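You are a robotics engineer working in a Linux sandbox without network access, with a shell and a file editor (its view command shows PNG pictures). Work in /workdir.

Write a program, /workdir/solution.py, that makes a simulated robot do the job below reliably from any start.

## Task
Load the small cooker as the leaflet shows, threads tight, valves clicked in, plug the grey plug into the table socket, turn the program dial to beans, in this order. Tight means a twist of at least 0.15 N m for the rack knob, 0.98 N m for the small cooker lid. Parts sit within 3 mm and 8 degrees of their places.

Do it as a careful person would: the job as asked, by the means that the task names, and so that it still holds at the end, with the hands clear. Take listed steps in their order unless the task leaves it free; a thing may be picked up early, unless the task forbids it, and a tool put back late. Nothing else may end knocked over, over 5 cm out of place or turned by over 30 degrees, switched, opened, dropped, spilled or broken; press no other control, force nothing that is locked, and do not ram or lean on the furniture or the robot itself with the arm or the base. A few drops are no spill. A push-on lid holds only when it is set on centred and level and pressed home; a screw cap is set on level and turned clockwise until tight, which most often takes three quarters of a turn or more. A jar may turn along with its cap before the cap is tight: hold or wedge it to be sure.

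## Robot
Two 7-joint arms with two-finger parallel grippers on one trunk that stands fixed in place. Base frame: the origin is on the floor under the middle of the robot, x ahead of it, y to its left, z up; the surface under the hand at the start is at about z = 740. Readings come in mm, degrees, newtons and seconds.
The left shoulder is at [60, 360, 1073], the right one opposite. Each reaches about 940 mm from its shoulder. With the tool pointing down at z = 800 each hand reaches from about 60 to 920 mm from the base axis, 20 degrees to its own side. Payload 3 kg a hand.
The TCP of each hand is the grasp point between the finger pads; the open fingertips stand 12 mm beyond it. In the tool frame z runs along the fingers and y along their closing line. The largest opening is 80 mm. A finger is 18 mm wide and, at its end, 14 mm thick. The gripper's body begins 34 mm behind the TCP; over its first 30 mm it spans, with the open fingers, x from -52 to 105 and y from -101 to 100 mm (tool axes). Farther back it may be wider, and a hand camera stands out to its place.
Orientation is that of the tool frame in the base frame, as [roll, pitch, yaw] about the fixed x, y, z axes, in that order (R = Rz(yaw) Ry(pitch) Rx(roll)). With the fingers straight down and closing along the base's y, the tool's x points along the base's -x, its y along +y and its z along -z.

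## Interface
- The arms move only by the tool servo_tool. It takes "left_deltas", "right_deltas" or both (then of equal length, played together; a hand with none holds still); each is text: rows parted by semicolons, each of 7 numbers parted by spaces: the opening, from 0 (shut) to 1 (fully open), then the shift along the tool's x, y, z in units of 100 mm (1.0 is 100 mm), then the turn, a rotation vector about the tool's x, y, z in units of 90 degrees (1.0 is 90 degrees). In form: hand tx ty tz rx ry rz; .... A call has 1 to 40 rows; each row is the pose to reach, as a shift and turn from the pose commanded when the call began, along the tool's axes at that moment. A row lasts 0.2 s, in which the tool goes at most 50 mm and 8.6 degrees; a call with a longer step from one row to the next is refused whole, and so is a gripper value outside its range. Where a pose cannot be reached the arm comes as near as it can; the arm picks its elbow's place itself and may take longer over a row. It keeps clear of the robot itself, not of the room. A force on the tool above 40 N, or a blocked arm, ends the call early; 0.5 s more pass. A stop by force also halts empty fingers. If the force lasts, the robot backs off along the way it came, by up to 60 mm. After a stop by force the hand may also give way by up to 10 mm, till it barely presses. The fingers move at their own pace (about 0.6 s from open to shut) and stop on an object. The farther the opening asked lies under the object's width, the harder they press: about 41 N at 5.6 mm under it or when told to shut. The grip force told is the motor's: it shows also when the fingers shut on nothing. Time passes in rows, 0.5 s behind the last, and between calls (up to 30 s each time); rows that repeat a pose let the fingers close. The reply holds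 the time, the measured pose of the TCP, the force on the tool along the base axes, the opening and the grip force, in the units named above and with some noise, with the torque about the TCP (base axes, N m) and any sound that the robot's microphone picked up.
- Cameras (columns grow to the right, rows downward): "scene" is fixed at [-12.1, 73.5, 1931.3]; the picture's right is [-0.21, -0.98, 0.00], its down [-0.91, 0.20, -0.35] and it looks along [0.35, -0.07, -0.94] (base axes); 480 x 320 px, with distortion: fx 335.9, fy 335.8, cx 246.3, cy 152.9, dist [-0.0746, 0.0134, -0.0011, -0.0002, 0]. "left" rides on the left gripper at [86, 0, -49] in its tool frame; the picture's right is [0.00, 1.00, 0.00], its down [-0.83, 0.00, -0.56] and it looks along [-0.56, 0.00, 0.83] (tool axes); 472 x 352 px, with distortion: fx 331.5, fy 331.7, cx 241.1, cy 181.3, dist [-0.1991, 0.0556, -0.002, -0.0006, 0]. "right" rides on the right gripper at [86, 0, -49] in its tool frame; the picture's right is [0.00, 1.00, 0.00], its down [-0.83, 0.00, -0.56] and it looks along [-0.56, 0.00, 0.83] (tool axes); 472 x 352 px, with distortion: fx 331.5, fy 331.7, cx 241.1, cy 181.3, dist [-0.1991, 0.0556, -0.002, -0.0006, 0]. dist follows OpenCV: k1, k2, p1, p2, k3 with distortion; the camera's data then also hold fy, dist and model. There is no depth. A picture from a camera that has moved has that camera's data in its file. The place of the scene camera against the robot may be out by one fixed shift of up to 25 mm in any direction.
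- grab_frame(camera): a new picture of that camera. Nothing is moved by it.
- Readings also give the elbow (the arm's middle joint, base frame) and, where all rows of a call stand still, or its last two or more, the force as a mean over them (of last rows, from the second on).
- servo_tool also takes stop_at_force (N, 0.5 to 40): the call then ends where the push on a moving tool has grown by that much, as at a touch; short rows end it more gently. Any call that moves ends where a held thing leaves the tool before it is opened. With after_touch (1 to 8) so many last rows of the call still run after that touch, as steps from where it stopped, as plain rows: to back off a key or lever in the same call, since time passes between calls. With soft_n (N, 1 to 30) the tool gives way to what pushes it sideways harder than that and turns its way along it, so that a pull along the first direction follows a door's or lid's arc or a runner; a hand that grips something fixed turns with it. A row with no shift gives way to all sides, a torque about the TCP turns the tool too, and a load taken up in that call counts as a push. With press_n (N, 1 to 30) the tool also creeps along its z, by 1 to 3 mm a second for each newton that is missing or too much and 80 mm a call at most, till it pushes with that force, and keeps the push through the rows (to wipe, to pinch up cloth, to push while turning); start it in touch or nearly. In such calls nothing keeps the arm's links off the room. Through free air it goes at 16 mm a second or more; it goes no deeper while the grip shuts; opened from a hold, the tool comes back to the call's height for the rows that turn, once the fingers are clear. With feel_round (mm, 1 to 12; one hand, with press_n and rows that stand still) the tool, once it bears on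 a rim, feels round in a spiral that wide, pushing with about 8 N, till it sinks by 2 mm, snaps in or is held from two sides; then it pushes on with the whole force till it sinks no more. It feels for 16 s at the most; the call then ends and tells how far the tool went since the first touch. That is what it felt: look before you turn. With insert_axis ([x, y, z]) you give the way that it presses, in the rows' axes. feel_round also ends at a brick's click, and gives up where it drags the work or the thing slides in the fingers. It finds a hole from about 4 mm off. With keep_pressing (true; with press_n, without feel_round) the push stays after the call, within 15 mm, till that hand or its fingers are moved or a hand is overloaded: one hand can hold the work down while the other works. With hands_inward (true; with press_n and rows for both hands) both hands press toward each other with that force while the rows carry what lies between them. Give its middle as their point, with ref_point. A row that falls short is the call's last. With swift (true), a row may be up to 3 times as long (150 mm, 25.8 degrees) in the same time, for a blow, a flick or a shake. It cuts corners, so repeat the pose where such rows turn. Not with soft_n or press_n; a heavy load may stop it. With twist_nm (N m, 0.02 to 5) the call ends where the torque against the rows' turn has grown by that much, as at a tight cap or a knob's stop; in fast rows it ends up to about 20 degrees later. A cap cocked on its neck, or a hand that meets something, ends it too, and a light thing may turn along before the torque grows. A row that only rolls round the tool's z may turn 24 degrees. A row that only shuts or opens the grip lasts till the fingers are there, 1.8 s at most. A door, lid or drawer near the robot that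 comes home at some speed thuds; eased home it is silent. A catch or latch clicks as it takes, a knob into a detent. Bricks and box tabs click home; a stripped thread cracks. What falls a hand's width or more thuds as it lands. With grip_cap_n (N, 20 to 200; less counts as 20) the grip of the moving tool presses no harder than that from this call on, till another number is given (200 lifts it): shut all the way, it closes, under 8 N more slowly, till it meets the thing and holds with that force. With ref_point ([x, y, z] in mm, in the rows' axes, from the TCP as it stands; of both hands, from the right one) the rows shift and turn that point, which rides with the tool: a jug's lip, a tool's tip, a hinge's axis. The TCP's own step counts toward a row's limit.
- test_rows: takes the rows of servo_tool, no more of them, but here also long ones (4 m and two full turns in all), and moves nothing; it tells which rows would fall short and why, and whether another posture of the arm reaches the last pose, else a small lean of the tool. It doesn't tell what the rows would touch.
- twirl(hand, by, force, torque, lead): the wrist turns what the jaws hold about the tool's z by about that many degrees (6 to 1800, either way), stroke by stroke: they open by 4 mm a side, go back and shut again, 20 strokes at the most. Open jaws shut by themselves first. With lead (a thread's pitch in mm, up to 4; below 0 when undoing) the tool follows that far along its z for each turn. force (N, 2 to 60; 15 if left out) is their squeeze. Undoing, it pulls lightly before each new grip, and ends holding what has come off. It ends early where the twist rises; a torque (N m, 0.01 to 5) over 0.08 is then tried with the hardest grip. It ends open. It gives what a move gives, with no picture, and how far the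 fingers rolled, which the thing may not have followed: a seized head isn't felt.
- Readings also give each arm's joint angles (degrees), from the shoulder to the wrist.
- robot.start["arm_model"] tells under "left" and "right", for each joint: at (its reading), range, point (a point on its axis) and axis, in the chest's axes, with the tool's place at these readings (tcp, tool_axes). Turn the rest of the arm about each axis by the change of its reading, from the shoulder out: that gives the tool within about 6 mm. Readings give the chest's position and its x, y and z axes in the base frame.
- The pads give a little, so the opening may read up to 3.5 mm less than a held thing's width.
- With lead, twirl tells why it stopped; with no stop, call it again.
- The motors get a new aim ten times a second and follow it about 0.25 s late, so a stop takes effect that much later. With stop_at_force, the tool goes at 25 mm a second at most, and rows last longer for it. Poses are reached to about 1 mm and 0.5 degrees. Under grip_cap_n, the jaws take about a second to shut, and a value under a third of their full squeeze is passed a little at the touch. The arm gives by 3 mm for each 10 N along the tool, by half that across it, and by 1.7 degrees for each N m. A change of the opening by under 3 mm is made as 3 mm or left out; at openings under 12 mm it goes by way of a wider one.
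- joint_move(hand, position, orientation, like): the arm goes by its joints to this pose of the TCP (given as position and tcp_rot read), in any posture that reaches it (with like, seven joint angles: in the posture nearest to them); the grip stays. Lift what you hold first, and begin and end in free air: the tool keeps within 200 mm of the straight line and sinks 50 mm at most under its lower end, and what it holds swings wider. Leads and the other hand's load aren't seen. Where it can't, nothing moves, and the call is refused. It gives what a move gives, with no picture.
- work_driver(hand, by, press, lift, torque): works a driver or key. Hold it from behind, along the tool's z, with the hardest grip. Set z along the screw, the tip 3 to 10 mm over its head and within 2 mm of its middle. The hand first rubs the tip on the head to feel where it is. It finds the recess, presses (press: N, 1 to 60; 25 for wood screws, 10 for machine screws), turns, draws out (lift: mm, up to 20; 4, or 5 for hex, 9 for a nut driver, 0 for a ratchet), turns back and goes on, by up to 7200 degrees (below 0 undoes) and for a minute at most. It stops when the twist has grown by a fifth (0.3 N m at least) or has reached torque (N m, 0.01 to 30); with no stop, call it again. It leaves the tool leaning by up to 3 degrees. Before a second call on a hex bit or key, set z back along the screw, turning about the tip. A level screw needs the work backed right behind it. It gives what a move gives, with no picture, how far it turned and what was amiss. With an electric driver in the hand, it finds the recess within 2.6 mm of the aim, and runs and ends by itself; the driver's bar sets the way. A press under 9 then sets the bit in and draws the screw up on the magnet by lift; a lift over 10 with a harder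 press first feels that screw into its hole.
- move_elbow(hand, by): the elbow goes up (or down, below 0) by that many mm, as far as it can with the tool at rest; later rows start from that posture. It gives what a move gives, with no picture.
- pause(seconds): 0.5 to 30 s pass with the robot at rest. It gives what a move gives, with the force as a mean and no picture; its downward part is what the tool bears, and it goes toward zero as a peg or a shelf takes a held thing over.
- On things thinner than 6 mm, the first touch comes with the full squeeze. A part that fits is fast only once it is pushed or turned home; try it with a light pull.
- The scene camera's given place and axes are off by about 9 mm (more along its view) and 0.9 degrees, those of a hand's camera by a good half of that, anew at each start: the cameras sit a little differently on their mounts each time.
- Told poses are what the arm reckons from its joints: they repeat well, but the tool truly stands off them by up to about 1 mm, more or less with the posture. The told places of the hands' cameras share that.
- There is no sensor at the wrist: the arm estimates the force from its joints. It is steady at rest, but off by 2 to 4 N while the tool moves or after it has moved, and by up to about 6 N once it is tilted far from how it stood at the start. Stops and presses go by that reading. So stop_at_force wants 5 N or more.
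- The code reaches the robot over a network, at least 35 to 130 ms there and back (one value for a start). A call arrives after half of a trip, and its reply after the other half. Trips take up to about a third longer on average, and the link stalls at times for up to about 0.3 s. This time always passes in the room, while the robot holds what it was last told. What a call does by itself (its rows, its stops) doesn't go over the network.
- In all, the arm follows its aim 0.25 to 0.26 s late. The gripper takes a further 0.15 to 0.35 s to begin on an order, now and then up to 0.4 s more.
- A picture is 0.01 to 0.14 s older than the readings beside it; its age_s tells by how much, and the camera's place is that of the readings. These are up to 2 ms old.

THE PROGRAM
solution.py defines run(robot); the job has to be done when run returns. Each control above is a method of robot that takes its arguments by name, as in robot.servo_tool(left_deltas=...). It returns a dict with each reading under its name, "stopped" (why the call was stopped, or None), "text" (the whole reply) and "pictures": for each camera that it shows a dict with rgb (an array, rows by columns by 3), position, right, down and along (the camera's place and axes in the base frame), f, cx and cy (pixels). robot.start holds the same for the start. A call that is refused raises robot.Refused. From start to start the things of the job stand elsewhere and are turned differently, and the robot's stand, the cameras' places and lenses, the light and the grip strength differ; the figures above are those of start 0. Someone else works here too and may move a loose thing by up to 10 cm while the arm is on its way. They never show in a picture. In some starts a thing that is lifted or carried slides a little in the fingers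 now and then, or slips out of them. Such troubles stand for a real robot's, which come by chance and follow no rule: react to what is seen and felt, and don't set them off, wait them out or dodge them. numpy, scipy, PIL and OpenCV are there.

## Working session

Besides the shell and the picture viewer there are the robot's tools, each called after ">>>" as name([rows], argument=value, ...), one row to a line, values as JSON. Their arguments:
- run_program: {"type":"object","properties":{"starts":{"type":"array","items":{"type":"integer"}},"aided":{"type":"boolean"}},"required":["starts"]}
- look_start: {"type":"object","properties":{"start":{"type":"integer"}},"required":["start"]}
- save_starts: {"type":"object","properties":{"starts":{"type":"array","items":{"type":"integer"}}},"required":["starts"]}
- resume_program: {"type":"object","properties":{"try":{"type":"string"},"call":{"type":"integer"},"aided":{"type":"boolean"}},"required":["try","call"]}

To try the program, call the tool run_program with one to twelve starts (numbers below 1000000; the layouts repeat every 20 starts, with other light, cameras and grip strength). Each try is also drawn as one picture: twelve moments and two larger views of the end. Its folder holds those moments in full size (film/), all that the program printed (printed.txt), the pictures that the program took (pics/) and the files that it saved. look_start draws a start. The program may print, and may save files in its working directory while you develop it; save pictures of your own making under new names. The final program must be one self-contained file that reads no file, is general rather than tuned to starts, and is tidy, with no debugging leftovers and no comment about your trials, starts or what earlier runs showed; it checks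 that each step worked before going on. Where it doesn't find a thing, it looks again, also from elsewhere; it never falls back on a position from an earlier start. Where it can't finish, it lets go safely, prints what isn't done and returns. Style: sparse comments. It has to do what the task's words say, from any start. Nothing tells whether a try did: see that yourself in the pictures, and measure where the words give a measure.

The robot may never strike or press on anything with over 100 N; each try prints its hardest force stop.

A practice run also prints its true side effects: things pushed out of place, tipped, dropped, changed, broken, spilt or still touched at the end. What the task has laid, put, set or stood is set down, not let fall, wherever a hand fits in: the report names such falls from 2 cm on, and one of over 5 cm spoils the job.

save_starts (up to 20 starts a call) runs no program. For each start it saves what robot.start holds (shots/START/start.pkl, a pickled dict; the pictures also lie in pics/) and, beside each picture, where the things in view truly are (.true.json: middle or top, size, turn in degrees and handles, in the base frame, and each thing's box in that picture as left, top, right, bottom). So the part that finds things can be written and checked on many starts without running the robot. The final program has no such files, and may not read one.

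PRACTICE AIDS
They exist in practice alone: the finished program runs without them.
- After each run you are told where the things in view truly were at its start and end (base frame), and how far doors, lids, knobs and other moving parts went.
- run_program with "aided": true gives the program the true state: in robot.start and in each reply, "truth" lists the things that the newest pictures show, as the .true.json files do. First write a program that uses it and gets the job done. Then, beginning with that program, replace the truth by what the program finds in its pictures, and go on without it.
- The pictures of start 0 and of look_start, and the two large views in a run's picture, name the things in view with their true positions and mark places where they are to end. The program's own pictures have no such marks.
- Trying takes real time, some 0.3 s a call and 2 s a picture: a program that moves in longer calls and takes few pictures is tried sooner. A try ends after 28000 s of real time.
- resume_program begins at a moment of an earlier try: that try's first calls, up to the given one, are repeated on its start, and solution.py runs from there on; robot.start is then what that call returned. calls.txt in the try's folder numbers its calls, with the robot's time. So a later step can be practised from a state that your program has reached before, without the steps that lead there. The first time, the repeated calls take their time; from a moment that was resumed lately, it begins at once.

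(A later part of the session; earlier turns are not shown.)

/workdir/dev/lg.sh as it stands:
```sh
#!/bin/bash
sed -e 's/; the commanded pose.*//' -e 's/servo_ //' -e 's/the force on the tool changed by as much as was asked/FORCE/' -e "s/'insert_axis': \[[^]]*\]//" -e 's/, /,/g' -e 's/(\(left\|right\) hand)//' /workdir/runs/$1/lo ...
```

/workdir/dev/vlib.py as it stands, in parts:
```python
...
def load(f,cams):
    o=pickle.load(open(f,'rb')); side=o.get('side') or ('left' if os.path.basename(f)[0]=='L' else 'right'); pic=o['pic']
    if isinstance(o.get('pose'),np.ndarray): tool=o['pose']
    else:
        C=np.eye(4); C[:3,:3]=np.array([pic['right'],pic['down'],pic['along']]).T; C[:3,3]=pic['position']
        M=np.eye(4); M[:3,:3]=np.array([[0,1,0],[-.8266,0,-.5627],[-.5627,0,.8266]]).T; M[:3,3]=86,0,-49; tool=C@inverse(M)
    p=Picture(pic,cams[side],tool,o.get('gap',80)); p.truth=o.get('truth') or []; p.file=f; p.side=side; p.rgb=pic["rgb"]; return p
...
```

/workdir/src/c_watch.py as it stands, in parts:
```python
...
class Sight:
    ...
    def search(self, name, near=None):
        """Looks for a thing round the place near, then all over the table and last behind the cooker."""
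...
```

>>> run_program(starts=[8,9,10,11,12,13,14,15], aided=true)

```text
start 8: the program ran to its end; ended at 576 s after 339 calls; force stops 0; side effects: none; picture: runs/027_start8/film.png
truly, at the start (base frame, mm): small inner pot middle [562.0, 262.0, 810.0], turned -103.0 degrees; pan rack middle [319.0, 231.0, 796.0], turned 44.0 degrees; bean pan middle [668.0, 526.0, 761.0], turned -170.0 degrees; rice pan middle [282.0, 495.0, 761.0], turned 46.0 degrees; drip cup middle [311.0, -144.0, 761.0], turned -166.0 degrees; rice spoon middle [369.0, -559.0, 747.0], turned -105.0 degrees; rack knob middle [328.0, -71.0, 751.0], turned -46.0 degrees; small cooker lid middle [345.0, -339.0, 786.0], turned -54.0 degrees; steam valve middle [244.0, 22.0, 752.0], turned -157.0 degrees; float valve middle [222.0, -149.0, 747.0], turned -37.0 degrees; grey plug middle [585.0, -444.0, 752.0], turned -90.0 degrees; table socket middle [691.0, -444.0, 787.0], turned -90.0 degrees; program dial middle [363.0, -24.0, 827.0], turned to 0.0 degrees (shut 0.0, open 210.0); leaflet middle [778.0, -24.0, 1033.0], turned -90.0 degrees; small cooker cord middle [576.0, -274.0, 748.0]; small cooker middle [488.0, -26.0, 832.0], turned -90.0 degrees
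truly, at the end (base frame, mm): small inner pot middle [490.0, -24.0, 870.0], turned -97.0 degrees; pan rack middle [490.0, -23.0, 859.0], turned 34.0 degrees; rice pan middle [490.0, -23.0, 882.0], turned 47.0 degrees; drip cup middle [311.0, -144.0, 761.0], turned -166.0 degrees; rice spoon middle [369.0, -559.0, 747.0], turned -105.0 degrees; rack knob middle [491.0, 6.0, 890.0], turned -69.0 degrees; small cooker lid middle [345.0, -339.0, 786.0], turned -54.0 degrees; steam valve middle [244.0, 22.0, 752.0], turned -157.0 degrees; float valve middle [222.0, -149.0, 747.0], turned -37.0 degrees; grey plug middle [585.0, -444.0, 752.0], turned -90.0 degrees; table socket middle [691.0, -444.0, 787.0], turned -90.0 degrees; program dial middle [363.0, -24.0, 827.0], turned to 0.0 degrees (shut 0.0, open 210.0); small cooker middle [488.0, -26.0, 832.0], turned -90.0 degrees; leaflet middle [778.0, -24.0, 1033.0], turned -90.0 degrees; pin block middle [270.0, -59.0, 748.0], turned -90.0 degrees
truly, parts that move: program dial turns from 0 (shut) to 210 (open) degrees: 0 at the start, 0 to 0 on the way, 0 at the end
drop knob 30
retry knob the knob slipped in the hand
retry knob the knob was not found
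retry knob there is no way to take the knob
retry knob there is no way to take the knob
retry knob there is no way to take the knob
retry knob there is no way to take the knob
Stopped, as there is no way to take the knob. Not done: knob, centring, lid, steam valve, float valve, drip cup, spoon, plug, dial.

start 9: the program ran to its end; ended at 1630 s after 929 calls; force stops 1, the hardest at 40 N; side effects: none; picture: runs/027_start9/film.png
truly, at the start (base frame, mm): small inner pot middle [576.0, 211.0, 810.0], turned 0.0 degrees; pan rack middle [299.0, 191.0, 796.0], turned 1.0 degrees; bean pan middle [717.0, 423.0, 761.0], turned 86.0 degrees; rice pan middle [328.0, 419.0, 761.0], turned 46.0 degrees; drip cup middle [266.0, 79.0, 761.0], turned -57.0 degrees; rice spoon middle [336.0, -598.0, 747.0], turned -91.0 degrees; rack knob middle [324.0, 71.0, 751.0], turned -78.0 degrees; small cooker lid middle [345.0, -389.0, 786.0], turned -54.0 degrees; steam valve middle [334.0, -87.0, 752.0], turned 53.0 degrees; grey plug middle [585.0, -494.0, 752.0], turned -90.0 degrees; table socket middle [692.0, -494.0, 787.0], turned -90.0 degrees; program dial middle [363.0, -74.0, 827.0], turned to 0.0 degrees (shut 0.0, open 210.0); leaflet middle [778.0, -74.0, 1033.0], turned -90.0 degrees; small cooker cord middle [577.0, -324.0, 748.0]; small cooker middle [488.0, -76.0, 832.0], turned -90.0 degrees
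truly, at the end (base frame, mm): drip cup middle [266.0, 79.0, 761.0], turned -57.0 degrees; rice spoon middle [336.0, -598.0, 747.0], turned -91.0 degrees; small cooker lid middle [490.0, -74.0, 972.0], turned -90.0 degrees; steam valve middle [547.0, -109.0, 986.0], turned -74.0 degrees; float valve middle [787.0, -142.0, 747.0], turned 60.0 degrees; grey plug middle [585.0, -494.0, 752.0], turned -90.0 degrees; table socket middle [692.0, -494.0, 787.0], turned -90.0 degrees; program dial middle [363.0, -73.0, 827.0], turned to 0.0 degrees (shut 0.0, open 210.0); leaflet middle [778.0, -74.0, 1033.0], turned -90.0 degrees; small cooker middle [488.0, -76.0, 832.0], turned -90.0 degrees; crank nut middle [350.0, 760.0, 751.0], turned 90.0 degrees; thumb nut middle [275.0, 755.0, 749.0], turned 90.0 degrees; sieve disc middle [480.0, 770.0, 749.0], turned -90.0 degrees
truly, parts that move: program dial turns from 0 (shut) to 210 (open) degrees: 0 at the start, 0 to 0 on the way, 0 at the end
drop bean pan 0
retry bean pan the bean pan slipped in the hand
retry bean pan the bean pan was not found
drop lid 0
retry lid the lid slipped in the hand
retry lid the lid was not found
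drop float valve 0
retry float valve the float valve slipped in the hand
retry float valve the float valve was not found
retry float valve the float valve was not found
retry float valve the float valve was not found
retry float valve the float valve was not found
Stopped, as the float valve was not found. Not done: float valve, drip cup, spoon, plug, dial.

start 10: the program ran to its end; ended at 673 s after 445 calls; force stops 0; side effects: none; picture: runs/027_start10/film.png
truly, at the start (base frame, mm): small inner pot middle [701.0, 232.0, 810.0], turned -89.0 degrees; bean pan middle [656.0, 464.0, 761.0], turned -124.0 degrees; rice pan middle [419.0, 387.0, 761.0], turned -4.0 degrees; drip cup middle [422.0, -60.0, 761.0], turned 172.0 degrees; rice spoon middle [478.0, -604.0, 747.0], turned -86.0 degrees; rack knob middle [407.0, -204.0, 751.0], turned 127.0 degrees; small cooker lid middle [447.0, -385.0, 786.0], turned 6.0 degrees; steam valve middle [418.0, 3.0, 752.0], turned 47.0 degrees; grey plug middle [685.0, -494.0, 752.0], turned -90.0 degrees; table socket middle [792.0, -494.0, 787.0], turned -90.0 degrees; program dial middle [463.0, -74.0, 827.0], turned to 0.0 degrees (shut 0.0, open 210.0); leaflet middle [878.0, -74.0, 1033.0], turned -90.0 degrees; small cooker cord middle [677.0, -324.0, 748.0]; small cooker middle [588.0, -76.0, 832.0], turned -90.0 degrees
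truly, at the end (base frame, mm): small inner pot middle [584.0, -84.0, 971.0], turned -81.0 degrees; pan rack middle [395.0, 171.0, 796.0], turned -106.0 degrees; bean pan middle [656.0, 464.0, 761.0], turned -124.0 degrees; rice pan middle [419.0, 387.0, 761.0], turned -4.0 degrees; drip cup middle [422.0, -60.0, 761.0], turned 172.0 degrees; rice spoon middle [478.0, -604.0, 747.0], turned -86.0 degrees; rack knob middle [407.0, -204.0, 751.0], turned 127.0 degrees; small cooker lid middle [447.0, -385.0, 786.0], turned 6.0 degrees; steam valve middle [418.0, 3.0, 752.0], turned 47.0 degrees; float valve middle [510.0, 139.0, 747.0], turned -178.0 degrees; grey plug middle [685.0, -494.0, 752.0], turned -90.0 degrees; table socket middle [792.0, -494.0, 787.0], turned -90.0 degrees; program dial middle [463.0, -73.0, 827.0], turned to 0.0 degrees (shut 0.0, open 210.0); small cooker middle [588.0, -76.0, 832.0], turned -90.0 degrees; leaflet middle [878.0, -74.0, 1033.0], turned -90.0 degrees; pin block middle [370.0, -109.0, 748.0], turned -90.0 degrees
truly, parts that move: program dial turns from 0 (shut) to 210 (open) degrees: 0 at the start, 0 to 0 on the way, 0 at the end
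drop pot 30
retry pot the pot slipped in the hand
retry pot the pot was not found
retry pot the pot was not found
retry pot the pot was not found
retry pot the pot was not found
Stopped, as the pot was not found. Not done: pot, rack, bean pan, rice pan, knob, centring, lid, steam valve, float valve, drip cup, spoon, plug, dial.

start 11: the program ran to its end; ended at 1751 s after 1025 calls; force stops 1, the hardest at 40 N; side effects: mini spoon is still touched; picture: runs/027_start11/film.png
truly, at the start (base frame, mm): small inner pot middle [645.0, 245.0, 810.0], turned -92.0 degrees; pan rack middle [347.0, 242.0, 796.0], turned 41.0 degrees; bean pan middle [580.0, 492.0, 761.0], turned -15.0 degrees; rice pan middle [374.0, 457.0, 761.0], turned 86.0 degrees; drip cup middle [364.0, -109.0, 761.0], turned -176.0 degrees; rice spoon middle [467.0, -543.0, 747.0], turned -104.0 degrees; rack knob middle [371.0, -11.0, 751.0], turned -101.0 degrees; small cooker lid middle [395.0, -339.0, 786.0], turned -54.0 degrees; steam valve middle [248.0, -28.0, 752.0], turned 6.0 degrees; float valve middle [497.0, 228.0, 747.0], turned 54.0 degrees; grey plug middle [635.0, -444.0, 752.0], turned -90.0 degrees; table socket middle [742.0, -444.0, 787.0], turned -90.0 degrees; program dial middle [413.0, -24.0, 827.0], turned to 0.0 degrees (shut 0.0, open 210.0); small cooker cord middle [627.0, -274.0, 748.0]; small cooker middle [538.0, -26.0, 832.0], turned -90.0 degrees; leaflet middle [828.0, -24.0, 1033.0], turned -90.0 degrees
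truly, at the end (base frame, mm): drip cup middle [602.0, -141.0, 876.0], turned -152.0 degrees; rice spoon middle [170.0, -14.0, 747.0], turned 70.0 degrees; small cooker lid middle [540.0, -24.0, 972.0], turned -90.0 degrees; steam valve middle [596.0, -60.0, 986.0], turned 2.0 degrees; program dial middle [413.0, -24.0, 827.0], turned to 0.0 degrees (shut 0.0, open 210.0); leaflet middle [839.0, -14.0, 1033.0], turned -88.0 degrees; small cooker cord middle [627.0, -274.0, 748.0]
truly, parts that move: program dial turns from 0 (shut) to 210 (open) degrees: 0 at the start, 0 to 0 on the way, 0 at the end
drop lid 5
retry lid the lid slipped in the hand
retry lid the lid was not found
drop float valve 60
retry float valve the float valve slipped in the hand
drop drip cup 0
retry drip cup the drip cup slipped in the hand
retry drip cup the drip cup was not found
drop spoon 30
retry spoon the spoon slipped in the hand
retry spoon the spoon was not found
retry spoon the spoon was not found
retry spoon the spoon was not found
retry spoon the spoon was not found
retry spoon the right hand was stopped on its way (stopped in row 16 (right hand): the force on the tool passed its limit at 40 N (the readings are from after the stop); the commanded pose is now the measured one)
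Stopped, as the right hand was stopped on its way (stopped in row 16 (right hand): the force on the tool passed its limit at 40 N (the readings are from after the stop); the commanded pose is now the measured one). Not done: spoon, plug, dial.

start 12: the program ran to its end; ended at 1201 s after 635 calls; force stops 0; side effects: none; picture: runs/027_start12/film.png
truly, at the start (base frame, mm): small inner pot middle [740.0, 294.0, 810.0], turned -96.0 degrees; pan rack middle [458.0, 289.0, 796.0], turned -76.0 degrees; bean pan middle [657.0, 516.0, 761.0], turned -94.0 degrees; rice pan middle [445.0, 510.0, 761.0], turned -85.0 degrees; drip cup middle [473.0, -62.0, 761.0], turned -105.0 degrees; rice spoon middle [479.0, -483.0, 747.0], turned -96.0 degrees; rack knob middle [444.0, 45.0, 751.0], turned 20.0 degrees; small cooker lid middle [495.0, -289.0, 786.0], turned -54.0 degrees; steam valve middle [576.0, 249.0, 752.0], turned -168.0 degrees; float valve middle [422.0, 173.0, 747.0], turned -132.0 degrees; grey plug middle [735.0, -394.0, 752.0], turned -90.0 degrees; table socket middle [842.0, -394.0, 787.0], turned -90.0 degrees; program dial middle [513.0, 26.0, 827.0], turned to 0.0 degrees (shut 0.0, open 210.0); small cooker cord middle [727.0, -224.0, 748.0]; small cooker middle [638.0, 24.0, 832.0], turned -90.0 degrees
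truly, at the end (base frame, mm): drip cup middle [705.0, -97.0, 885.0], turned 28.0 degrees; rice spoon middle [479.0, -483.0, 747.0], turned -96.0 degrees; small cooker lid middle [640.0, 26.0, 972.0], turned -87.0 degrees; steam valve middle [698.0, -7.0, 986.0], turned -160.0 degrees; float valve middle [694.0, 69.0, 984.0], turned 62.0 degrees; grey plug middle [735.0, -394.0, 752.0], turned -90.0 degrees; table socket middle [842.0, -394.0, 787.0], turned -90.0 degrees; program dial middle [513.0, 26.0, 827.0], turned to 0.0 degrees (shut 0.0, open 210.0); small cooker middle [638.0, 24.0, 832.0], turned -90.0 degrees; leaflet middle [928.0, 27.0, 1033.0], turned -91.0 degrees; pin block middle [420.0, -9.0, 748.0], turned -90.0 degrees
truly, parts that move: program dial turns from 0 (shut) to 210 (open) degrees: 0 at the start, 0 to 0 on the way, 0 at the end
drop drip cup 0
retry drip cup the drip cup slipped in the hand
retry drip cup the drip cup was not found
retry drip cup the drip cup was not found
retry drip cup the drip cup was not found
retry drip cup the drip cup was not found
Stopped, as the drip cup was not found. Not done: drip cup, spoon, plug, dial.

start 13: the program ran to its end; ended at 1330 s after 737 calls; force stops 1, the hardest at 40 N; side effects: none; picture: runs/027_start13/film.png
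truly, at the start (base frame, mm): small inner pot middle [629.0, 237.0, 810.0], turned -90.0 degrees; pan rack middle [380.0, 224.0, 796.0], turned 102.0 degrees; bean pan middle [600.0, 454.0, 761.0], turned -90.0 degrees; rice pan middle [387.0, 429.0, 761.0], turned -106.0 degrees; drip cup middle [322.0, -120.0, 761.0], turned 10.0 degrees; rice spoon middle [474.0, -539.0, 747.0], turned -84.0 degrees; rack knob middle [370.0, 92.0, 751.0], turned 94.0 degrees; small cooker lid middle [395.0, -339.0, 786.0], turned -54.0 degrees; steam valve middle [383.0, -30.0, 752.0], turned 176.0 degrees; grey plug middle [635.0, -444.0, 752.0], turned -90.0 degrees; table socket middle [742.0, -444.0, 787.0], turned -90.0 degrees; program dial middle [413.0, -24.0, 827.0], turned to 0.0 degrees (shut 0.0, open 210.0); leaflet middle [828.0, -24.0, 1033.0], turned -90.0 degrees; small cooker middle [538.0, -26.0, 832.0], turned -90.0 degrees; small cooker cord middle [627.0, -274.0, 748.0]
truly, at the end (base frame, mm): small inner pot middle [540.0, -25.0, 870.0], turned -89.0 degrees; rice pan middle [538.0, -23.0, 882.0], turned -99.0 degrees; drip cup middle [322.0, -120.0, 761.0], turned 10.0 degrees; rice spoon middle [474.0, -539.0, 747.0], turned -84.0 degrees; rack knob middle [538.0, -23.0, 914.0], turned 77.0 degrees; small cooker lid middle [450.0, -205.0, 863.0], turned -41.0 degrees; steam valve middle [383.0, -30.0, 752.0], turned 176.0 degrees; float valve middle [378.0, -107.0, 747.0], turned -180.0 degrees; grey plug middle [635.0, -444.0, 752.0], turned -90.0 degrees; table socket middle [742.0, -444.0, 787.0], turned -90.0 degrees; program dial middle [413.0, -24.0, 827.0], turned to 0.0 degrees (shut 0.0, open 210.0); small cooker middle [538.0, -26.0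, 832.0], turned -90.0 degrees; leaflet middle [828.0, -24.0, 1033.0], turned -90.0 degrees
truly, parts that move: program dial turns from 0 (shut) to 210 (open) degrees: 0 at the start, 0 to 0 on the way, 0 at the end
drop knob 0
retry knob the knob slipped in the hand
retry knob the knob was not found
drop lid 60
retry lid the lid slipped in the hand
retry lid the lid was not found
retry lid the lid was not found
retry lid the lid was not found
retry lid the lid was not found
Stopped, as the lid was not found. Not done: lid, steam valve, float valve, drip cup, spoon, plug, dial.

start 14: the program ran to its end; ended at 967 s after 571 calls; force stops 0; side effects: mini rack was dropped, not set down; mini rice was dropped, not set down; mini pot was dropped, not set down; picture: runs/027_start14/film.png
truly, at the start (base frame, mm): small inner pot middle [572.0, 186.0, 810.0], turned -93.0 degrees; bean pan middle [488.0, 426.0, 761.0], turned 101.0 degrees; rice pan middle [280.0, 431.0, 761.0], turned -170.0 degrees; drip cup middle [371.0, -254.0, 761.0], turned 0.0 degrees; rice spoon middle [397.0, -581.0, 747.0], turned -87.0 degrees; rack knob middle [317.0, -18.0, 751.0], turned 146.0 degrees; small cooker lid middle [365.0, -410.0, 786.0], turned -90.0 degrees; grey plug middle [585.0, -494.0, 752.0], turned -90.0 degrees; table socket middle [692.0, -494.0, 787.0], turned -90.0 degrees; program dial middle [363.0, -74.0, 827.0], turned to 0.0 degrees (shut 0.0, open 210.0); small cooker cord middle [577.0, -324.0, 748.0]; small cooker middle [488.0, -76.0, 832.0], turned -90.0 degrees; leaflet middle [778.0, -74.0, 1033.0], turned -90.0 degrees; pin block middle [270.0, -109.0, 748.0], turned -90.0 degrees
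truly, at the end (base frame, mm): small inner pot middle [490.0, -74.0, 870.0], turned -139.0 degrees; pan rack middle [489.0, -73.0, 859.0], turned 154.0 degrees; rice pan middle [489.0, -74.0, 882.0], turned -161.0 degrees; drip cup middle [371.0, -254.0, 761.0], turned 0.0 degrees; rice spoon middle [397.0, -581.0, 747.0], turned -87.0 degrees; rack knob middle [518.0, -19.0, 890.0], turned 152.0 degrees; small cooker lid middle [365.0, -410.0, 786.0], turned -90.0 degrees; float valve middle [222.0, -72.0, 747.0], turned 3.0 degrees; grey plug middle [585.0, -494.0, 752.0], turned -90.0 degrees; table socket middle [692.0, -494.0, 787.0], turned -90.0 degrees; program dial middle [363.0, -73.0, 827.0], turned to 0.0 degrees (shut 0.0, open 210.0); small cooker middle [488.0, -76.0, 832.0], turned -90.0 degrees; leaflet middle [778.0, -74.0, 1033.0], turned -90.0 degrees; crank nut middle [350.0, 760.0, 751.0], turned 90.0 degrees; pin block middle [270.0, -109.0, 748.0], turned -90.0 degrees; thumb nut middle [275.0, 755.0, 749.0], turned 90.0 degrees
truly, parts that move: program dial turns from 0 (shut) to 210 (open) degrees: 0 at the start, 0 to 0 on the way, 0 at the end
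drop pot 5
retry pot the pot slipped in the hand
retry pot the pot slipped in the hand
drop rack 0
retry rack the rack slipped in the hand
retry rack the rack was not found
drop rice pan 0
retry rice pan the rice pan slipped in the hand
retry rice pan the rice pan was not found
drop knob 60
retry knob the knob slipped in the hand
retry knob the knob was not found
retry knob there is no way to take the knob
retry knob there is no way to take the knob
retry knob there is no way to take the knob
retry knob there is no way to take the knob
Stopped, as there is no way to take the knob. Not done: knob, centring, lid, steam valve, float valve, drip cup, spoon, plug, dial.

start 15: the program ran to its end; ended at 705 s after 439 calls; force stops 0; side effects: none; picture: runs/027_start15/film.png
truly, at the start (base frame, mm): small inner pot middle [636.0, 247.0, 810.0], turned -93.0 degrees; pan rack middle [385.0, 225.0, 796.0], turned -88.0 degrees; bean pan middle [615.0, 494.0, 761.0], turned -50.0 degrees; rice pan middle [377.0, 424.0, 761.0], turned -87.0 degrees; drip cup middle [306.0, 43.0, 761.0], turned -169.0 degrees; rice spoon middle [340.0, -536.0, 747.0], turned -87.0 degrees; rack knob middle [258.0, 376.0, 751.0], turned -5.0 degrees; small cooker lid middle [395.0, -339.0, 786.0], turned -54.0 degrees; steam valve middle [263.0, 265.0, 752.0], turned 87.0 degrees; grey plug middle [635.0, -444.0, 752.0], turned -90.0 degrees; table socket middle [742.0, -444.0, 787.0], turned -90.0 degrees; program dial middle [413.0, -24.0, 827.0], turned to 0.0 degrees (shut 0.0, open 210.0); small cooker middle [538.0, -26.0, 832.0], turned -90.0 degrees; small cooker cord middle [627.0, -274.0, 748.0]; leaflet middle [828.0, -24.0, 1033.0], turned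 -90.0 degrees; pin block middle [320.0, -59.0, 748.0], turned -90.0 degrees
truly, at the end (base frame, mm): small inner pot middle [539.0, -23.0, 870.0], turned -91.0 degrees; pan rack middle [539.0, -23.0, 859.0], turned -86.0 degrees; rice pan middle [538.0, -22.0, 882.0], turned -98.0 degrees; drip cup middle [306.0, 43.0, 761.0], turned -169.0 degrees; rice spoon middle [340.0, -536.0, 747.0], turned -87.0 degrees; rack knob middle [528.0, 37.0, 893.0], turned 93.0 degrees; small cooker lid middle [395.0, -339.0, 786.0], turned -54.0 degrees; steam valve middle [263.0, 265.0, 752.0], turned 87.0 degrees; float valve middle [314.0, -130.0, 747.0], turned -133.0 degrees; grey plug middle [635.0, -444.0, 752.0], turned -90.0 degrees; table socket middle [742.0, -444.0, 787.0], turned -90.0 degrees; program dial middle [413.0, -24.0, 827.0], turned to 0.0 degrees (shut 0.0, open 210.0); small cooker middle [538.0, -26.0, 832.0], turned -90.0 degrees; leaflet middle [828.0, -24.0, 1033.0], turned -90.0 degrees; pin block middle [320.0, -59.0, 748.0], turned -90.0 degrees
truly, parts that move: program dial turns from 0 (shut) to 210 (open) degrees: 0 at the start, 0 to 0 on the way, 0 at the end
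retry rice pan the rice pan slipped in the hand
drop knob 60
retry knob the knob slipped in the hand
retry knob the knob was not found
retry knob the knob was not found
retry knob there is no way to take the knob
retry knob there is no way to take the knob
retry knob there is no way to take the knob
Stopped, as there is no way to take the knob. Not done: knob, centring, lid, steam valve, float valve, drip cup, spoon, plug, dial.
```

```bash
cd /workdir; for s in 9 11 13; do echo == $s; dev/lg.sh 027_start$s 260 | grep -a -B6 -m1 "passed its limit" | cut -c1-260; done; echo; dev/lg.sh 026_start1 260 | grep -a -B6 -m1 "passed its limit"; grep -a "^ONCOOKER" runs/027_start*/log.txt | cut -c6-200 | uniq
```

```text
== 9
#279 t535 twirl l {'by': 360,'force': 20,'torque': 0.25,'lead': 1} p[487.6,-68.8,923.2] r[179.6,0.1,-30.7] F[0.5,1.4,-0.2] M[-0.03,0.2,-0.01] gap 45.5 q[-1,30,49,113,-29,50,-147] fingers rolled: 360.0 | strokes: 3
#280 t537 l  p[489.6,-74.1,922.3] r[180.0,-0.1,-30.7] F[1.3,1.4,0.0] M[-0.08,0.39,-0.07] gap 45.5 q[0,31,49,112,-30,50,-146] 
#281 t567 twirl l {'by': 360,'force': 20,'torque': 0.25,'lead': 1} p[487.5,-69.5,921.7] r[179.6,-0.4,-30.5] F[0.6,1.9,-1.2] M[-0.15,0.2,0.04] gap 45.5 q[0,29,48,114,-28,49,-147] fingers rolled: 360.0 | strokes: 3
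#282 t568 l  p[489.6,-73.4,921.8] r[179.8,0.0,-30.5] F[-1.0,2.1,0.4] M[-0.22,0.09,0.12] gap 45.5 q[1,30,48,112,-29,50,-147] 
#283 t599 twirl l {'by': 360,'force': 20,'torque': 0.25,'lead': 1} p[487.3,-69.7,920.3] r[-179.9,0.1,-31.1] F[0.8,1.7,-0.2] M[-0.06,0.28,-0.01] gap 45.5 q[1,29,47,113,-28,50,-148] fingers rolled: 360.0 | strokes: 3
#284 t600 l  p[489.4,-73.6,921.1] r[-179.9,0.1,-31.1] F[-0.4,2.0,-0.5] M[-0.08,0.25,0.0] gap 45.5 q[2,30,47,112,-28,50,-147] 
#285 t647 twirl l {'by': 360,'force': 20,'torque': 0.25,'lead': 1} p[486.8,-69.7,920.6] r[179.9,0.2,87.8] F[0.7,1.4,0.8] M[-0.2,0.26,0.14] gap 34.6 q[20,23,27,114,-14,46,-38] stops so far: 1,the hardest at 40 N | stopped: the force on the tool passed its limit
== 11
#1013 t1737 l  p[483.7,445.3,1200.3] r[179.9,-1.1,170.2] F[-1.0,-0.6,-0.6] M[0.16,0.1,0.16] gap 79.5 q[-22,-23,9,123,3,81,-24] 
   look 1014_spoon l
#1016 t1739 l  p[484.2,459.8,1181.4] r[-179.8,-34.1,179.8] F[-0.2,-1.0,-1.9] M[0.24,0.3,0.01] gap 79.5 q[-22,0,12,100,-6,113,-11] 
   look 1017_spoon l
   LOCATE spoon 0.40 at [ 882.9 -345.8  746.7] err [ 718.9 -247.    -0.3] yaw 86.0/-20 tilt 90.0/90
#1019 t1743 l  p[399.2,599.7,1150.4] r[179.9,0.3,-144.7] F[-2.5,-2.0,1.1] M[0.24,0.05,0.21] gap 79.5 q[-37,-26,1,134,0,72,0] 
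#1021 t1747 r  p[815.0,-303.8,936.8] r[179.8,6.4,-150.0] F[-0.5,-0.3,-1.2] M[0.16,-0.09,-0.07] gap 79.7 q[-19,47,32,76,-24,58,-15] stops so far: 1,the hardest at 40 N | stopped in row 16 : the force on the tool passed its limit at 40 N (the readings are from a
== 13
PLAN rice pan left 14.2 [387.3 426.8 785.5] [540.1 -22.5 908.5] 0
#115 t216 l  p[387.4,427.0,907.5] r[-179.9,-0.1,60.2] F[0.7,-1.8,1.2] M[0.14,0.06,0.0] gap 55.1 q[13,-21,-29,167,-19,33,-118] 
#116 t217 l  p[387.4,427.3,905.3] r[-179.9,-0.1,60.3] F[1.4,-0.6,-0.2] M[-0.01,0.19,0.04] gap 55.1 q[13,-20,-29,167,-19,32,-118] 
   look 117_rice l
   REFIT rice pan True rate 0.85 share 0.94 moved [-1.1  1.6  0. ] at [386.2 428.4 740. ] err [-0.8 -0.6  0. ] yaw 0.1/-106 tilt 0.0/0
#118 t218 l  p[387.0,428.5,817.4] r[-179.9,-0.1,60.3] F[-1.7,-1.6,2.1] M[0.08,-0.16,-0.04] gap 55.1 q[22,2,-33,167,5,11,-135] 
#119 t220 l {'stop_at_force': 9} p[386.0,428.2,794.1] r[-179.7,0.0,60.4] F[1.4,-2.1,1.1] M[0.17,0.18,-0.11] gap 55.1 q[16,9,-21,165,24,7,-149] stops so far: 1,the hardest at 40 N | stopped in row 7 : the force on the tool passed its limit at 40 N (the readings

PLAN rice pan left 14.4 [373.  478.3 785.5] [539.2 -28.3 908.5] 0
#214 t332 r  p[399.5,-599.7,1148.9] r[179.9,0.2,144.9] F[-0.5,-0.8,0.6] M[0.12,-0.1,-0.1] gap 80.0 q[-13,-28,-19,133,-9,73,8] 
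#216 t337 l  p[372.8,479.0,905.1] r[180.0,-0.2,70.8] F[0.9,0.2,0.2] M[-0.14,0.0,-0.06] gap 54.6 q[-3,-20,-21,167,-14,32,-120] 
   look 217_rice l
   REFIT rice pan True rate 0.85 share 0.96 moved [-1.3  1.   0. ] at [371.7 479.3 740. ] err [-0.3  1.3  0. ] yaw -4.2/114 tilt 0.0/0
#218 t339 l  p[371.8,479.3,817.7] r[-179.9,-0.1,70.8] F[0.5,0.4,-0.5] M[-0.11,-0.05,0.1] gap 54.6 q[4,2,-24,167,4,11,-133] 
#219 t341 l {'stop_at_force': 9} p[372.2,479.5,794.3] r[-179.9,-0.1,70.8] F[0.5,1.6,0.0] M[-0.27,0.02,0.05] gap 54.6 q[-1,8,-15,166,19,6,-143] stops so far: 1,the hardest at 40 N | stopped in row 7 : the force on the tool passed its limit at 40 N (the readings
027_start10/log.txt:ONCOOKER pot False true [584.0, -84.0, 971.0] -81.0 47
027_start11/log.txt:ONCOOKER lid True mid [538.  -26.6 970.3] lean 0 axis 0 true [538.0, -26.0, 971.0] -54.0 0
027_start11/log.txt:ONCOOKER drip cup True mid [ 601.4 -140.8  877.6] lean 0 axis 0 true [602.0, -141.0, 876.0] -152.0 0
027_start11/log.txt:ONCOOKER spoon False true [170.0, -14.0, 747.0] 73.0 90
027_start11/log.txt:ONCOOKER spoon False true [170.0, -14.0, 747.0] 72.0 90
027_start11/log.txt:ONCOOKER spoon False true [170.0, -14.0, 747.0] 71.0 90
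027_start11/log.txt:ONCOOKER spoon True mid [702.7 136.9 941.8] lean 74 axis 101 true [170.0, -14.0, 747.0] 71.0 90
027_start12/log.txt:ONCOOKER drip cup False true [705.0, -97.0, 885.0] 28.0 47
027_start13/log.txt:ONCOOKER knob True mid [540.8 -23.3 919.6] lean 0 axis 0 true [541.0, -23.0, 920.0] 88.0 0
027_start13/log.txt:ONCOOKER lid False true [450.0, -205.0, 863.0] -41.0 62
027_start14/log.txt:ONCOOKER rack True mid [490.3 -75.4 865.3] lean 0 axis 0 true [489.0, -75.0, 859.0] 155.0 0
027_start14/log.txt:ONCOOKER rice pan True mid [489.6 -75.1 886.5] lean 0 axis 0 true [489.0, -74.0, 882.0] -161.0 0
027_start14/log.txt:ONCOOKER knob True mid [518.7 -19.9 890.4] lean 3 axis 10 true [518.0, -19.0, 890.0] 152.0 0
027_start15/log.txt:ONCOOKER knob False true [528.0, 37.0, 893.0] 93.0 90
027_start15/log.txt:ONCOOKER knob True mid [527.8  36.5 893.6] lean 95 axis 178 true [528.0, 37.0, 893.0] 93.0 90
027_start8/log.txt:ONCOOKER knob True mid [491.7   5.8 888.8] lean 4 axis 82 true [491.0, 6.0, 890.0] -69.0 0
027_start9/log.txt:ONCOOKER bean pan True mid [488.5 -68.1 843.1] lean 0 axis 0 true [490.0, -67.0, 840.0] 125.0 0
027_start9/log.txt:ONCOOKER lid True mid [489.  -74.9 971.3] lean 0 axis 0 true [490.0, -74.0, 972.0] -54.0 0
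027_start9/log.txt:ONCOOKER float valve False true [787.0, -142.0, 747.0] 60.0 91
```

```bash
cd /workdir; grep -a "passed its limit" runs/0[12]*/log.txt | grep -av FAILURE | sed 's/runs\///; s/\/log.txt//; s/F\[.*gap/gap/; s/stops so.*//' | awk '!s[$1]++' | cut -c1-170; python - <<'EOF'
import pickle; s=pickle.load(open('/workdir/shots/1/start.pkl','rb')); print(s['arm_model']['left']['range'])
EOF
```

```text
010_start5:#26 t40 servo_ l  p[680.6, 71.5, 999.8] r[-175.7, 1.1, 167.9] gap 6.4 q[24, 26, 0, 93, 5, 59, 10] 
010_start5:#42 t61 servo_ l  p[639.0, -18.2, 1070.2] r[179.8, -4.4, 120.8] gap 11.0 q[26, 30, 10, 77, -7, 78, -22] 
011_start1:#145 t415 joint_ l  p[491.1, -122.4, 947.2] r[163.9, -53.9, 38.3] gap 31.5 q[61, 25, -2, 110, -71, 58, -42] 
015_start40:#204 t535 servo_ l  p[477.0, 21.7, 1012.0] r[-180.0, -0.9, 123.1] gap 17.7 q[11, 3, 28, 125, -2, 54, -16] 
015_start40:#207 t538 servo_ l  p[475.8, 21.5, 1016.0] r[-179.7, -1.1, 122.7] gap 17.7 q[11, 2, 28, 124, -1, 55, -17] 
015_start49:#268 t633 servo_ l  p[478.7, -80.6, 1009.3] r[179.6, -0.2, 123.3] gap 17.7 q[-12, 29, 65, 109, -30, 62, 10] 
015_start49:#271 t636 servo_ l  p[477.9, -80.1, 1010.2] r[179.8, -0.6, 123.1] gap 17.7 q[-11, 29, 65, 108, -30, 63, 9] 
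015_start49:#274 t638 servo_ l  p[480.4, -74.1, 1026.9] r[179.8, -0.7, 123.3] gap 0.0 q[-13, 27, 67, 108, -28, 64, 8] 
015_start51:#167 t290 twirl l {'by': 1200, 'force': 20, 'torque': 0.25, 'lead': 1} p[540.4, -23.3, 925.1] r[-179.9, -0.1, -85.1] gap 44.5 q[-5, 30, 47, 111, -28, 51, -208
016_start52:#378 t798 servo_ r  p[460.7, -478.1, 754.7] r[-179.9, 27.9, 173.7] gap 31.2 q[-121, -49, 123, 148, 135, 39, -106] 
016_start54:#58 t110 servo_ l  p[536.6, 3.3, 938.1] r[179.4, 0.1, 150.1] gap 29.4 q[14, 19, 24, 116, -11, 47, 15] 
016_start54:#234 t669 servo_ l  p[518.8, 199.9, 933.1] r[-179.7, 0.2, 88.4] gap 28.3 q[22, 2, -3, 139, 1, 39, -73] 
016_start54:#237 t671 servo_ l  p[518.0, 198.0, 932.9] r[-179.4, 0.3, 88.2] gap 28.3 q[22, 2, -2, 139, 1, 40, -73] 
016_start54:#240 t674 servo_ l  p[516.9, 196.2, 932.7] r[-179.3, 0.4, 87.8] gap 28.3 q[22, 2, -2, 139, 1, 40, -74] 
016_start54:#243 t676 servo_ l  p[516.0, 194.9, 932.7] r[-179.3, 0.5, 87.9] gap 28.3 q[22, 2, -2, 139, 1, 40, -73] 
016_start54:#246 t679 servo_ l  p[515.3, 193.6, 932.5] r[-179.3, 0.6, 87.9] gap 28.3 q[22, 2, -2, 139, 1, 40, -73] 
016_start57:#57 t105 servo_ l  p[629.1, 47.6, 937.5] r[-179.9, -0.2, 105.5] gap 21.8 q[18, 26, 12, 103, -7, 52, -41] 
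017_start61:#246 t606 servo_ l {'stop_at_force': 9} p[508.4, 239.1, 756.3] r[179.9, -35.1, 0.9] gap 32.4 q[-2, 28, 14, 137, -148, 22, -25] 
020_start72:#191 t344 servo_ l {'stop_at_force': 9} p[443.5, 44.6, 785.4] r[179.8, 0.2, 136.1] gap 49.6 q[11, 27, 24, 135, -30, 22, 18] 
021_start75:#789 t1173 servo_ l {'stop_at_force': 7} p[339.9, 33.6, 755.3] r[179.8, -35.0, -89.9] gap 22.9 q[67, 25, -18, 144, 120, 33, 26] 
023_start3:#87 t146 servo_ l  p[559.6, 279.5, 946.4] r[179.9, 0.0, 180.0] gap 9.6 q[17, 3, -8, 135, 0, 42, 9] 
024_start86:#66 t122 servo_ l  p[628.9, -0.2, 937.8] r[179.8, -0.2, 105.1] gap 33.5 q[21, 30, 14, 97, -9, 54, -37] 
026_start0:#64 t124 servo_ l  p[656.6, 332.4, 1026.5] r[179.2, 0.3, 107.3] gap 9.9 q[0, 10, 3, 112, -1, 57, -70] 
026_start0:#67 t127 servo_ l  p[660.1, 340.2, 1013.2] r[178.3, 0.5, 108.1] gap 9.9 q[-1, 11, 3, 113, -1, 54, -70] 
026_start0:#70 t130 servo_ l  p[660.2, 342.3, 1008.3] r[177.7, 0.9, 108.0] gap 9.9 q[-1, 11, 3, 114, -1, 52, -70] 
026_start0:#73 t132 servo_ l  p[660.6, 348.1, 992.1] r[177.3, 0.4, 108.7] gap 3.5 q[-1, 12, 2, 115, -1, 50, -69] 
026_start0:#76 t135 servo_ l  p[660.6, 345.8, 989.7] r[178.2, 1.6, 108.5] gap 3.5 q[-1, 13, 3, 115, 0, 50, -70] 
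026_start1:#219 t341 servo_ l {'stop_at_force': 9} p[372.2, 479.5, 794.3] r[-179.9, -0.1, 70.8] gap 54.6 q[-1, 8, -15, 166, 19, 6, -143] 
026_start1:#799 t1397 servo_ r  p[606.5, -146.2, 958.1] r[-180.0, 40.0, -61.8] gap 39.7 q[-5, 22, 18, 109, 35, 66, -125] 
026_start6:#85 t149 servo_ r  p[418.0, -84.0, 1063.8] r[179.6, 1.0, -149.3] gap 79.9 q[13, -18, 23, 138, 8, 58, 0] 
026_start6:#117 t195 servo_ r  p[419.8, -76.7, 1089.7] r[178.3, 2.1, -150.3] gap 79.9 q[12, -19, 24, 135, 11, 61, 0] 
026_start6:#150 t240 servo_ r  p[419.4, -76.5, 1087.7] r[177.5, 2.0, -150.2] gap 79.9 q[10, -19, 26, 135, 12, 61, -1] 
026_start6:#184 t288 servo_ r  p[417.8, -74.5, 1085.0] r[178.1, 1.5, -150.1] gap 79.9 q[7, -20, 29, 135, 12, 61, -1] 
027_start11:#1021 t1747 servo_ r  p[815.0, -303.8, 936.8] r[179.8, 6.4, -150.0] gap 79.7 q[-19, 47, 32, 76, -24, 58, -15] 
027_start13:#119 t220 servo_ l {'stop_at_force': 9} p[386.0, 428.2, 794.1] r[-179.7, 0.0, 60.4] gap 55.1 q[16, 9, -21, 165, 24, 7, -149] 
027_start9:#285 t647 twirl l {'by': 360, 'force': 20, 'torque': 0.25, 'lead': 1} p[486.8, -69.7, 920.6] r[179.9, 0.2, 87.8] gap 34.6 q[20, 23, 27, 114, -14, 46, -38] 
[[-164.0, 164.0], [-99.0, 99.0], [-164.0, 164.0], [6.0, 174.0], [-164.0, 164.0], [-33.0, 179.0], [-209.0, 119.0]]
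```

View /workdir/runs/027_start11/film.png

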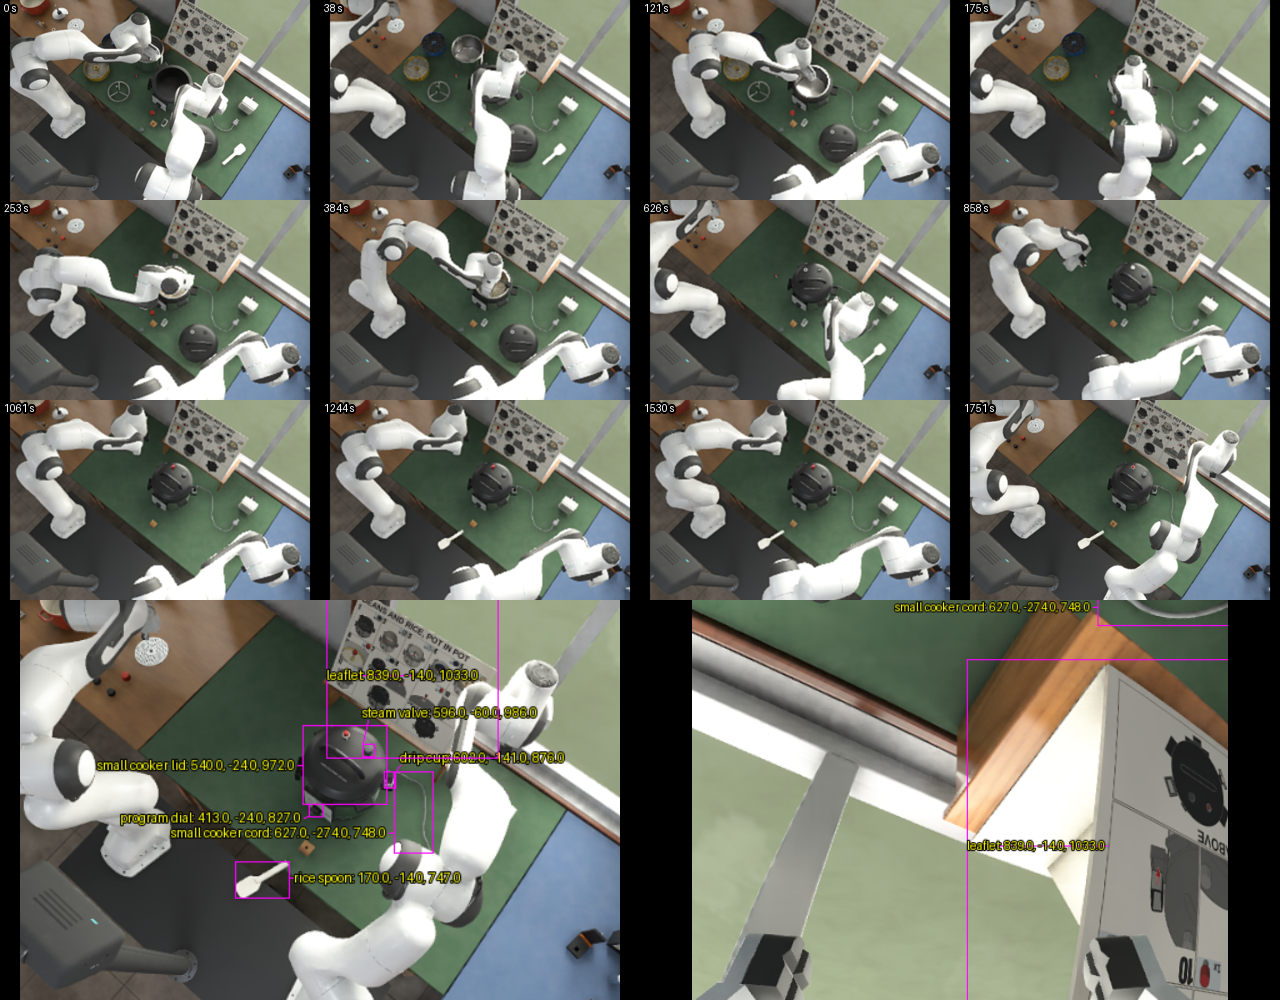

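```bash
cd /workdir; cat > dev/t48.py <<'EOF'
import re, glob
rows = []
for d in sorted(glob.glob('/workdir/runs/02[0-9]_start*')):
    try: L = open(d + '/log.txt').readlines()
    except Exception: continue
    for l in L:
        m = re.search(r' q\[([^\]]*)\]', l)
        if m:
            q = [int(v) for v in m.group(1).split(',')]
            if q[5] < 16 or q[3] > 163: rows.append((q[5], d[-11:], q, re.search(r'p\[[^\]]*\] r\[[^\]]*\]', l).group(0), 'LIMIT' if 'limit' in l else 'stop' if 'stopped' in l else ''))
seen = set()
for r in sorted(rows):
    k = (r[1], round(r[2][3] / 10))
    if k not in seen: seen.add(k); print(*r[1:])
EOF
python dev/t48.py | head -50
```

```text
020_start59 [-10, 39, 7, 131, 0, -26, -187] p[659.3, -394.0, 784.1] r[-179.8, -35.4, 0.3] 
020_start59 [-12, 32, 8, 138, 0, -24, -188] p[636.1, -395.5, 815.8] r[179.9, -34.8, 0.9] 
020_start70 [96, -44, -133, 149, 21, -21, -76] p[458.1, -604.0, 756.4] r[-179.7, 28.2, -175.5] 
024_start92 [3, 38, -15, 123, -46, -21, -141] p[688.2, -394.7, 816.2] r[179.9, -34.9, 3.0] 
024_start92 [4, 50, -15, 111, -41, -20, -139] p[729.7, -394.2, 757.6] r[179.8, -34.9, 0.1] 
025_start85 [-10, 38, -8, 121, -47, -20, -147] p[689.4, -445.1, 815.4] r[179.7, -35.4, 2.9] 
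025_start85 [-7, 50, -9, 109, -43, -20, -146] p[729.1, -443.4, 758.2] r[179.9, -35.3, 0.5] 
025_start90 [97, -43, -136, 149, 15, -20, -71] p[459.6, -605.2, 755.6] r[179.8, 28.2, -175.6] 
021_start74 [-60, 35, 84, 158, 120, -19, -12] p[309.6, -238.0, 821.6] r[-179.9, -19.7, 90.1] 
020_start59 [-7, 41, 4, 122, -2, -18, -183] p[710.2, -393.7, 793.5] r[179.8, -35.0, 0.4] 
024_start90 [113, 40, -52, 116, 148, -18, 94] p[423.6, -52.3, 922.3] r[179.6, -45.2, -8.5] 
024_start87 [117, 55, -51, 117, 161, -17, 104] p[380.8, -18.1, 825.0] r[-179.9, -45.2, 1.5] 
/027_start9 [15, 36, 47, 152, 39, -16, 89] p[252.8, -16.5, 755.3] r[-179.9, -20.3, -104.2] 
020_start59 [-6, 45, 3, 113, -3, -12, -182] p[751.9, -393.8, 792.7] r[180.0, -34.6, -0.2] stop
020_start70 [117, 54, -47, 118, 141, -12, 119] p[379.8, -53.4, 819.5] r[-179.7, -44.7, -8.0] 
021_start73 [60, 0, -14, 173, -24, -12, -170] p[269.6, 73.3, 851.0] r[179.8, -18.8, -60.0] 
022_start84 [97, -43, -128, 148, 35, -12, -103] p[468.0, -549.5, 755.9] r[180.0, 28.0, -154.6] 
024_start87 [109, 62, -47, 111, 160, -12, 104] p[429.1, -15.0, 777.5] r[-179.7, -45.1, 0.8] 
25_start101 [-8, 35, 51, 156, 47, -12, 70] p[331.7, 85.1, 755.1] r[-180.0, -19.6, -98.5] 
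024_start94 [72, 30, -24, 145, -51, -11, 64] p[316.4, -18.1, 757.5] r[180.0, 14.7, 139.5] 
025_start90 [118, 56, -52, 116, 164, -11, 93] p[380.8, -51.8, 819.1] r[-180.0, -44.9, -8.6] 
/027_start9 [11, 28, 51, 155, 40, -10, 91] p[255.9, -5.8, 785.1] r[179.8, -20.0, -104.0] 
024_start90 [114, 59, -50, 113, 165, -10, 92] p[400.2, -54.6, 800.3] r[-179.7, -45.0, -8.9] 
025_start85 [-15, 48, 1, 105, -49, -10, -143] p[760.3, -444.4, 792.7] r[-179.8, -35.2, -0.6] 
025_start90 [114, 59, -50, 113, 165, -10, 93] p[399.3, -55.5, 800.1] r[-180.0, -44.9, -8.6] 
020_start70 [110, 62, -44, 111, 140, -9, 120] p[421.1, -59.1, 777.3] r[-179.6, -44.7, -7.9] 
020_start66 [-17, 34, 17, 106, 129, -8, 43] p[683.1, -442.9, 849.8] r[179.8, -35.4, 0.3] 
020_start66 [-14, 45, 14, 96, 129, -8, 42] p[714.3, -443.0, 792.7] r[-179.9, -34.9, 0.0] 
021_start74 [-33, 22, 54, 146, 110, -8, 39] p[447.5, -265.7, 815.6] r[-180.0, -19.9, 45.5] 
024_start94 [72, 23, -23, 148, -52, -8, 64] p[311.1, -13.8, 787.3] r[-180.0, 15.4, 139.5] 
027_start14 [22, 30, 6, 139, 59, -8, -47] p[519.8, 209.5, 758.5] r[179.9, 15.0, 165.1] 
022_start81 [95, -40, -138, 151, -14, -7, -69] p[453.1, -548.2, 755.8] r[-180.0, 27.9, -148.4] 
024_start92 [-10, 50, 0, 100, -48, -7, -139] p[784.4, -393.6, 792.2] r[-179.8, -34.8, -0.6] 
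25_start101 [94, -41, -131, 151, 18, -7, -96] p[452.5, -547.3, 756.2] r[180.0, 27.9, -147.9] 
025_start90 [57, -24, -102, 163, 12, -6, -65] p[401.6, -610.2, 861.4] r[180.0, 28.2, -175.6] 
025_start95 [-14, 32, 16, 112, 108, -6, 66] p[682.0, -444.2, 851.5] r[-179.5, -34.9, 0.0] 
025_start95 [-10, 44, 12, 101, 109, -6, 65] p[714.2, -443.6, 793.9] r[-179.7, -34.2, 0.1] 
020_start70 [58, -24, -100, 162, 20, -5, -72] p[401.1, -608.6, 860.1] r[179.7, 28.1, -175.6] 
/026_start1 [4, 31, 43, 144, 101, -4, 21] p[333.3, 86.0, 754.6] r[-180.0, -20.3, -98.5] 
022_start81 [4, 31, 44, 144, 102, -4, 20] p[332.9, 86.1, 755.2] r[-179.9, -20.0, -98.4] 
022_start83 [-42, 29, 31, 119, 117, -4, 43] p[609.6, -543.3, 852.8] r[-179.8, -35.1, -0.1] 
022_start84 [87, -31, -123, 155, 1, -4, -69] p[467.2, -547.9, 816.6] r[179.7, 27.8, -155.4] 
024_start85 [79, 43, -35, 127, -32, -4, 84] p[473.0, 44.6, 758.6] r[-180.0, 27.7, -175.5] 
025_start85 [80, 44, -36, 127, -34, -4, 86] p[474.2, 43.7, 758.3] r[-179.9, 28.2, -175.6] 
027_start14 [80, 29, -27, 146, -37, -4, 79] p[316.8, -19.6, 757.1] r[179.9, 15.0, 163.9] 
021_start76 [-8, 12, 33, 154, 18, -2, -40] p[480.2, 176.7, 844.2] r[179.8, 17.8, 135.9] 
022_start81 [-58, 53, 40, 130, -56, -2, -24] p[606.4, 371.7, 761.5] r[-179.9, 33.1, 133.7] 
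025_start87 [-82, -72, 120, 146, -16, -2, -61] p[518.8, 268.2, 761.7] r[-179.5, -57.0, 44.5] 
025_start94 [-48, -44, 124, 148, -46, -2, -50] p[236.9, 29.2, 756.3] r[179.9, -34.4, 2.6] 
024_start86 [78, 29, -28, 147, -27, -1, 84] p[361.7, 23.0, 757.7] r[179.9, 15.2, -176.0] Traceback (most recent call last):
  File "/workdir/dev/t48.py", line 14, in <module>
    if k not in seen: seen.add(k); print(*r[1:])
                                   ~~~~~^^^^^^^^
BrokenPipeError: [Errno 32] Broken pipe
```

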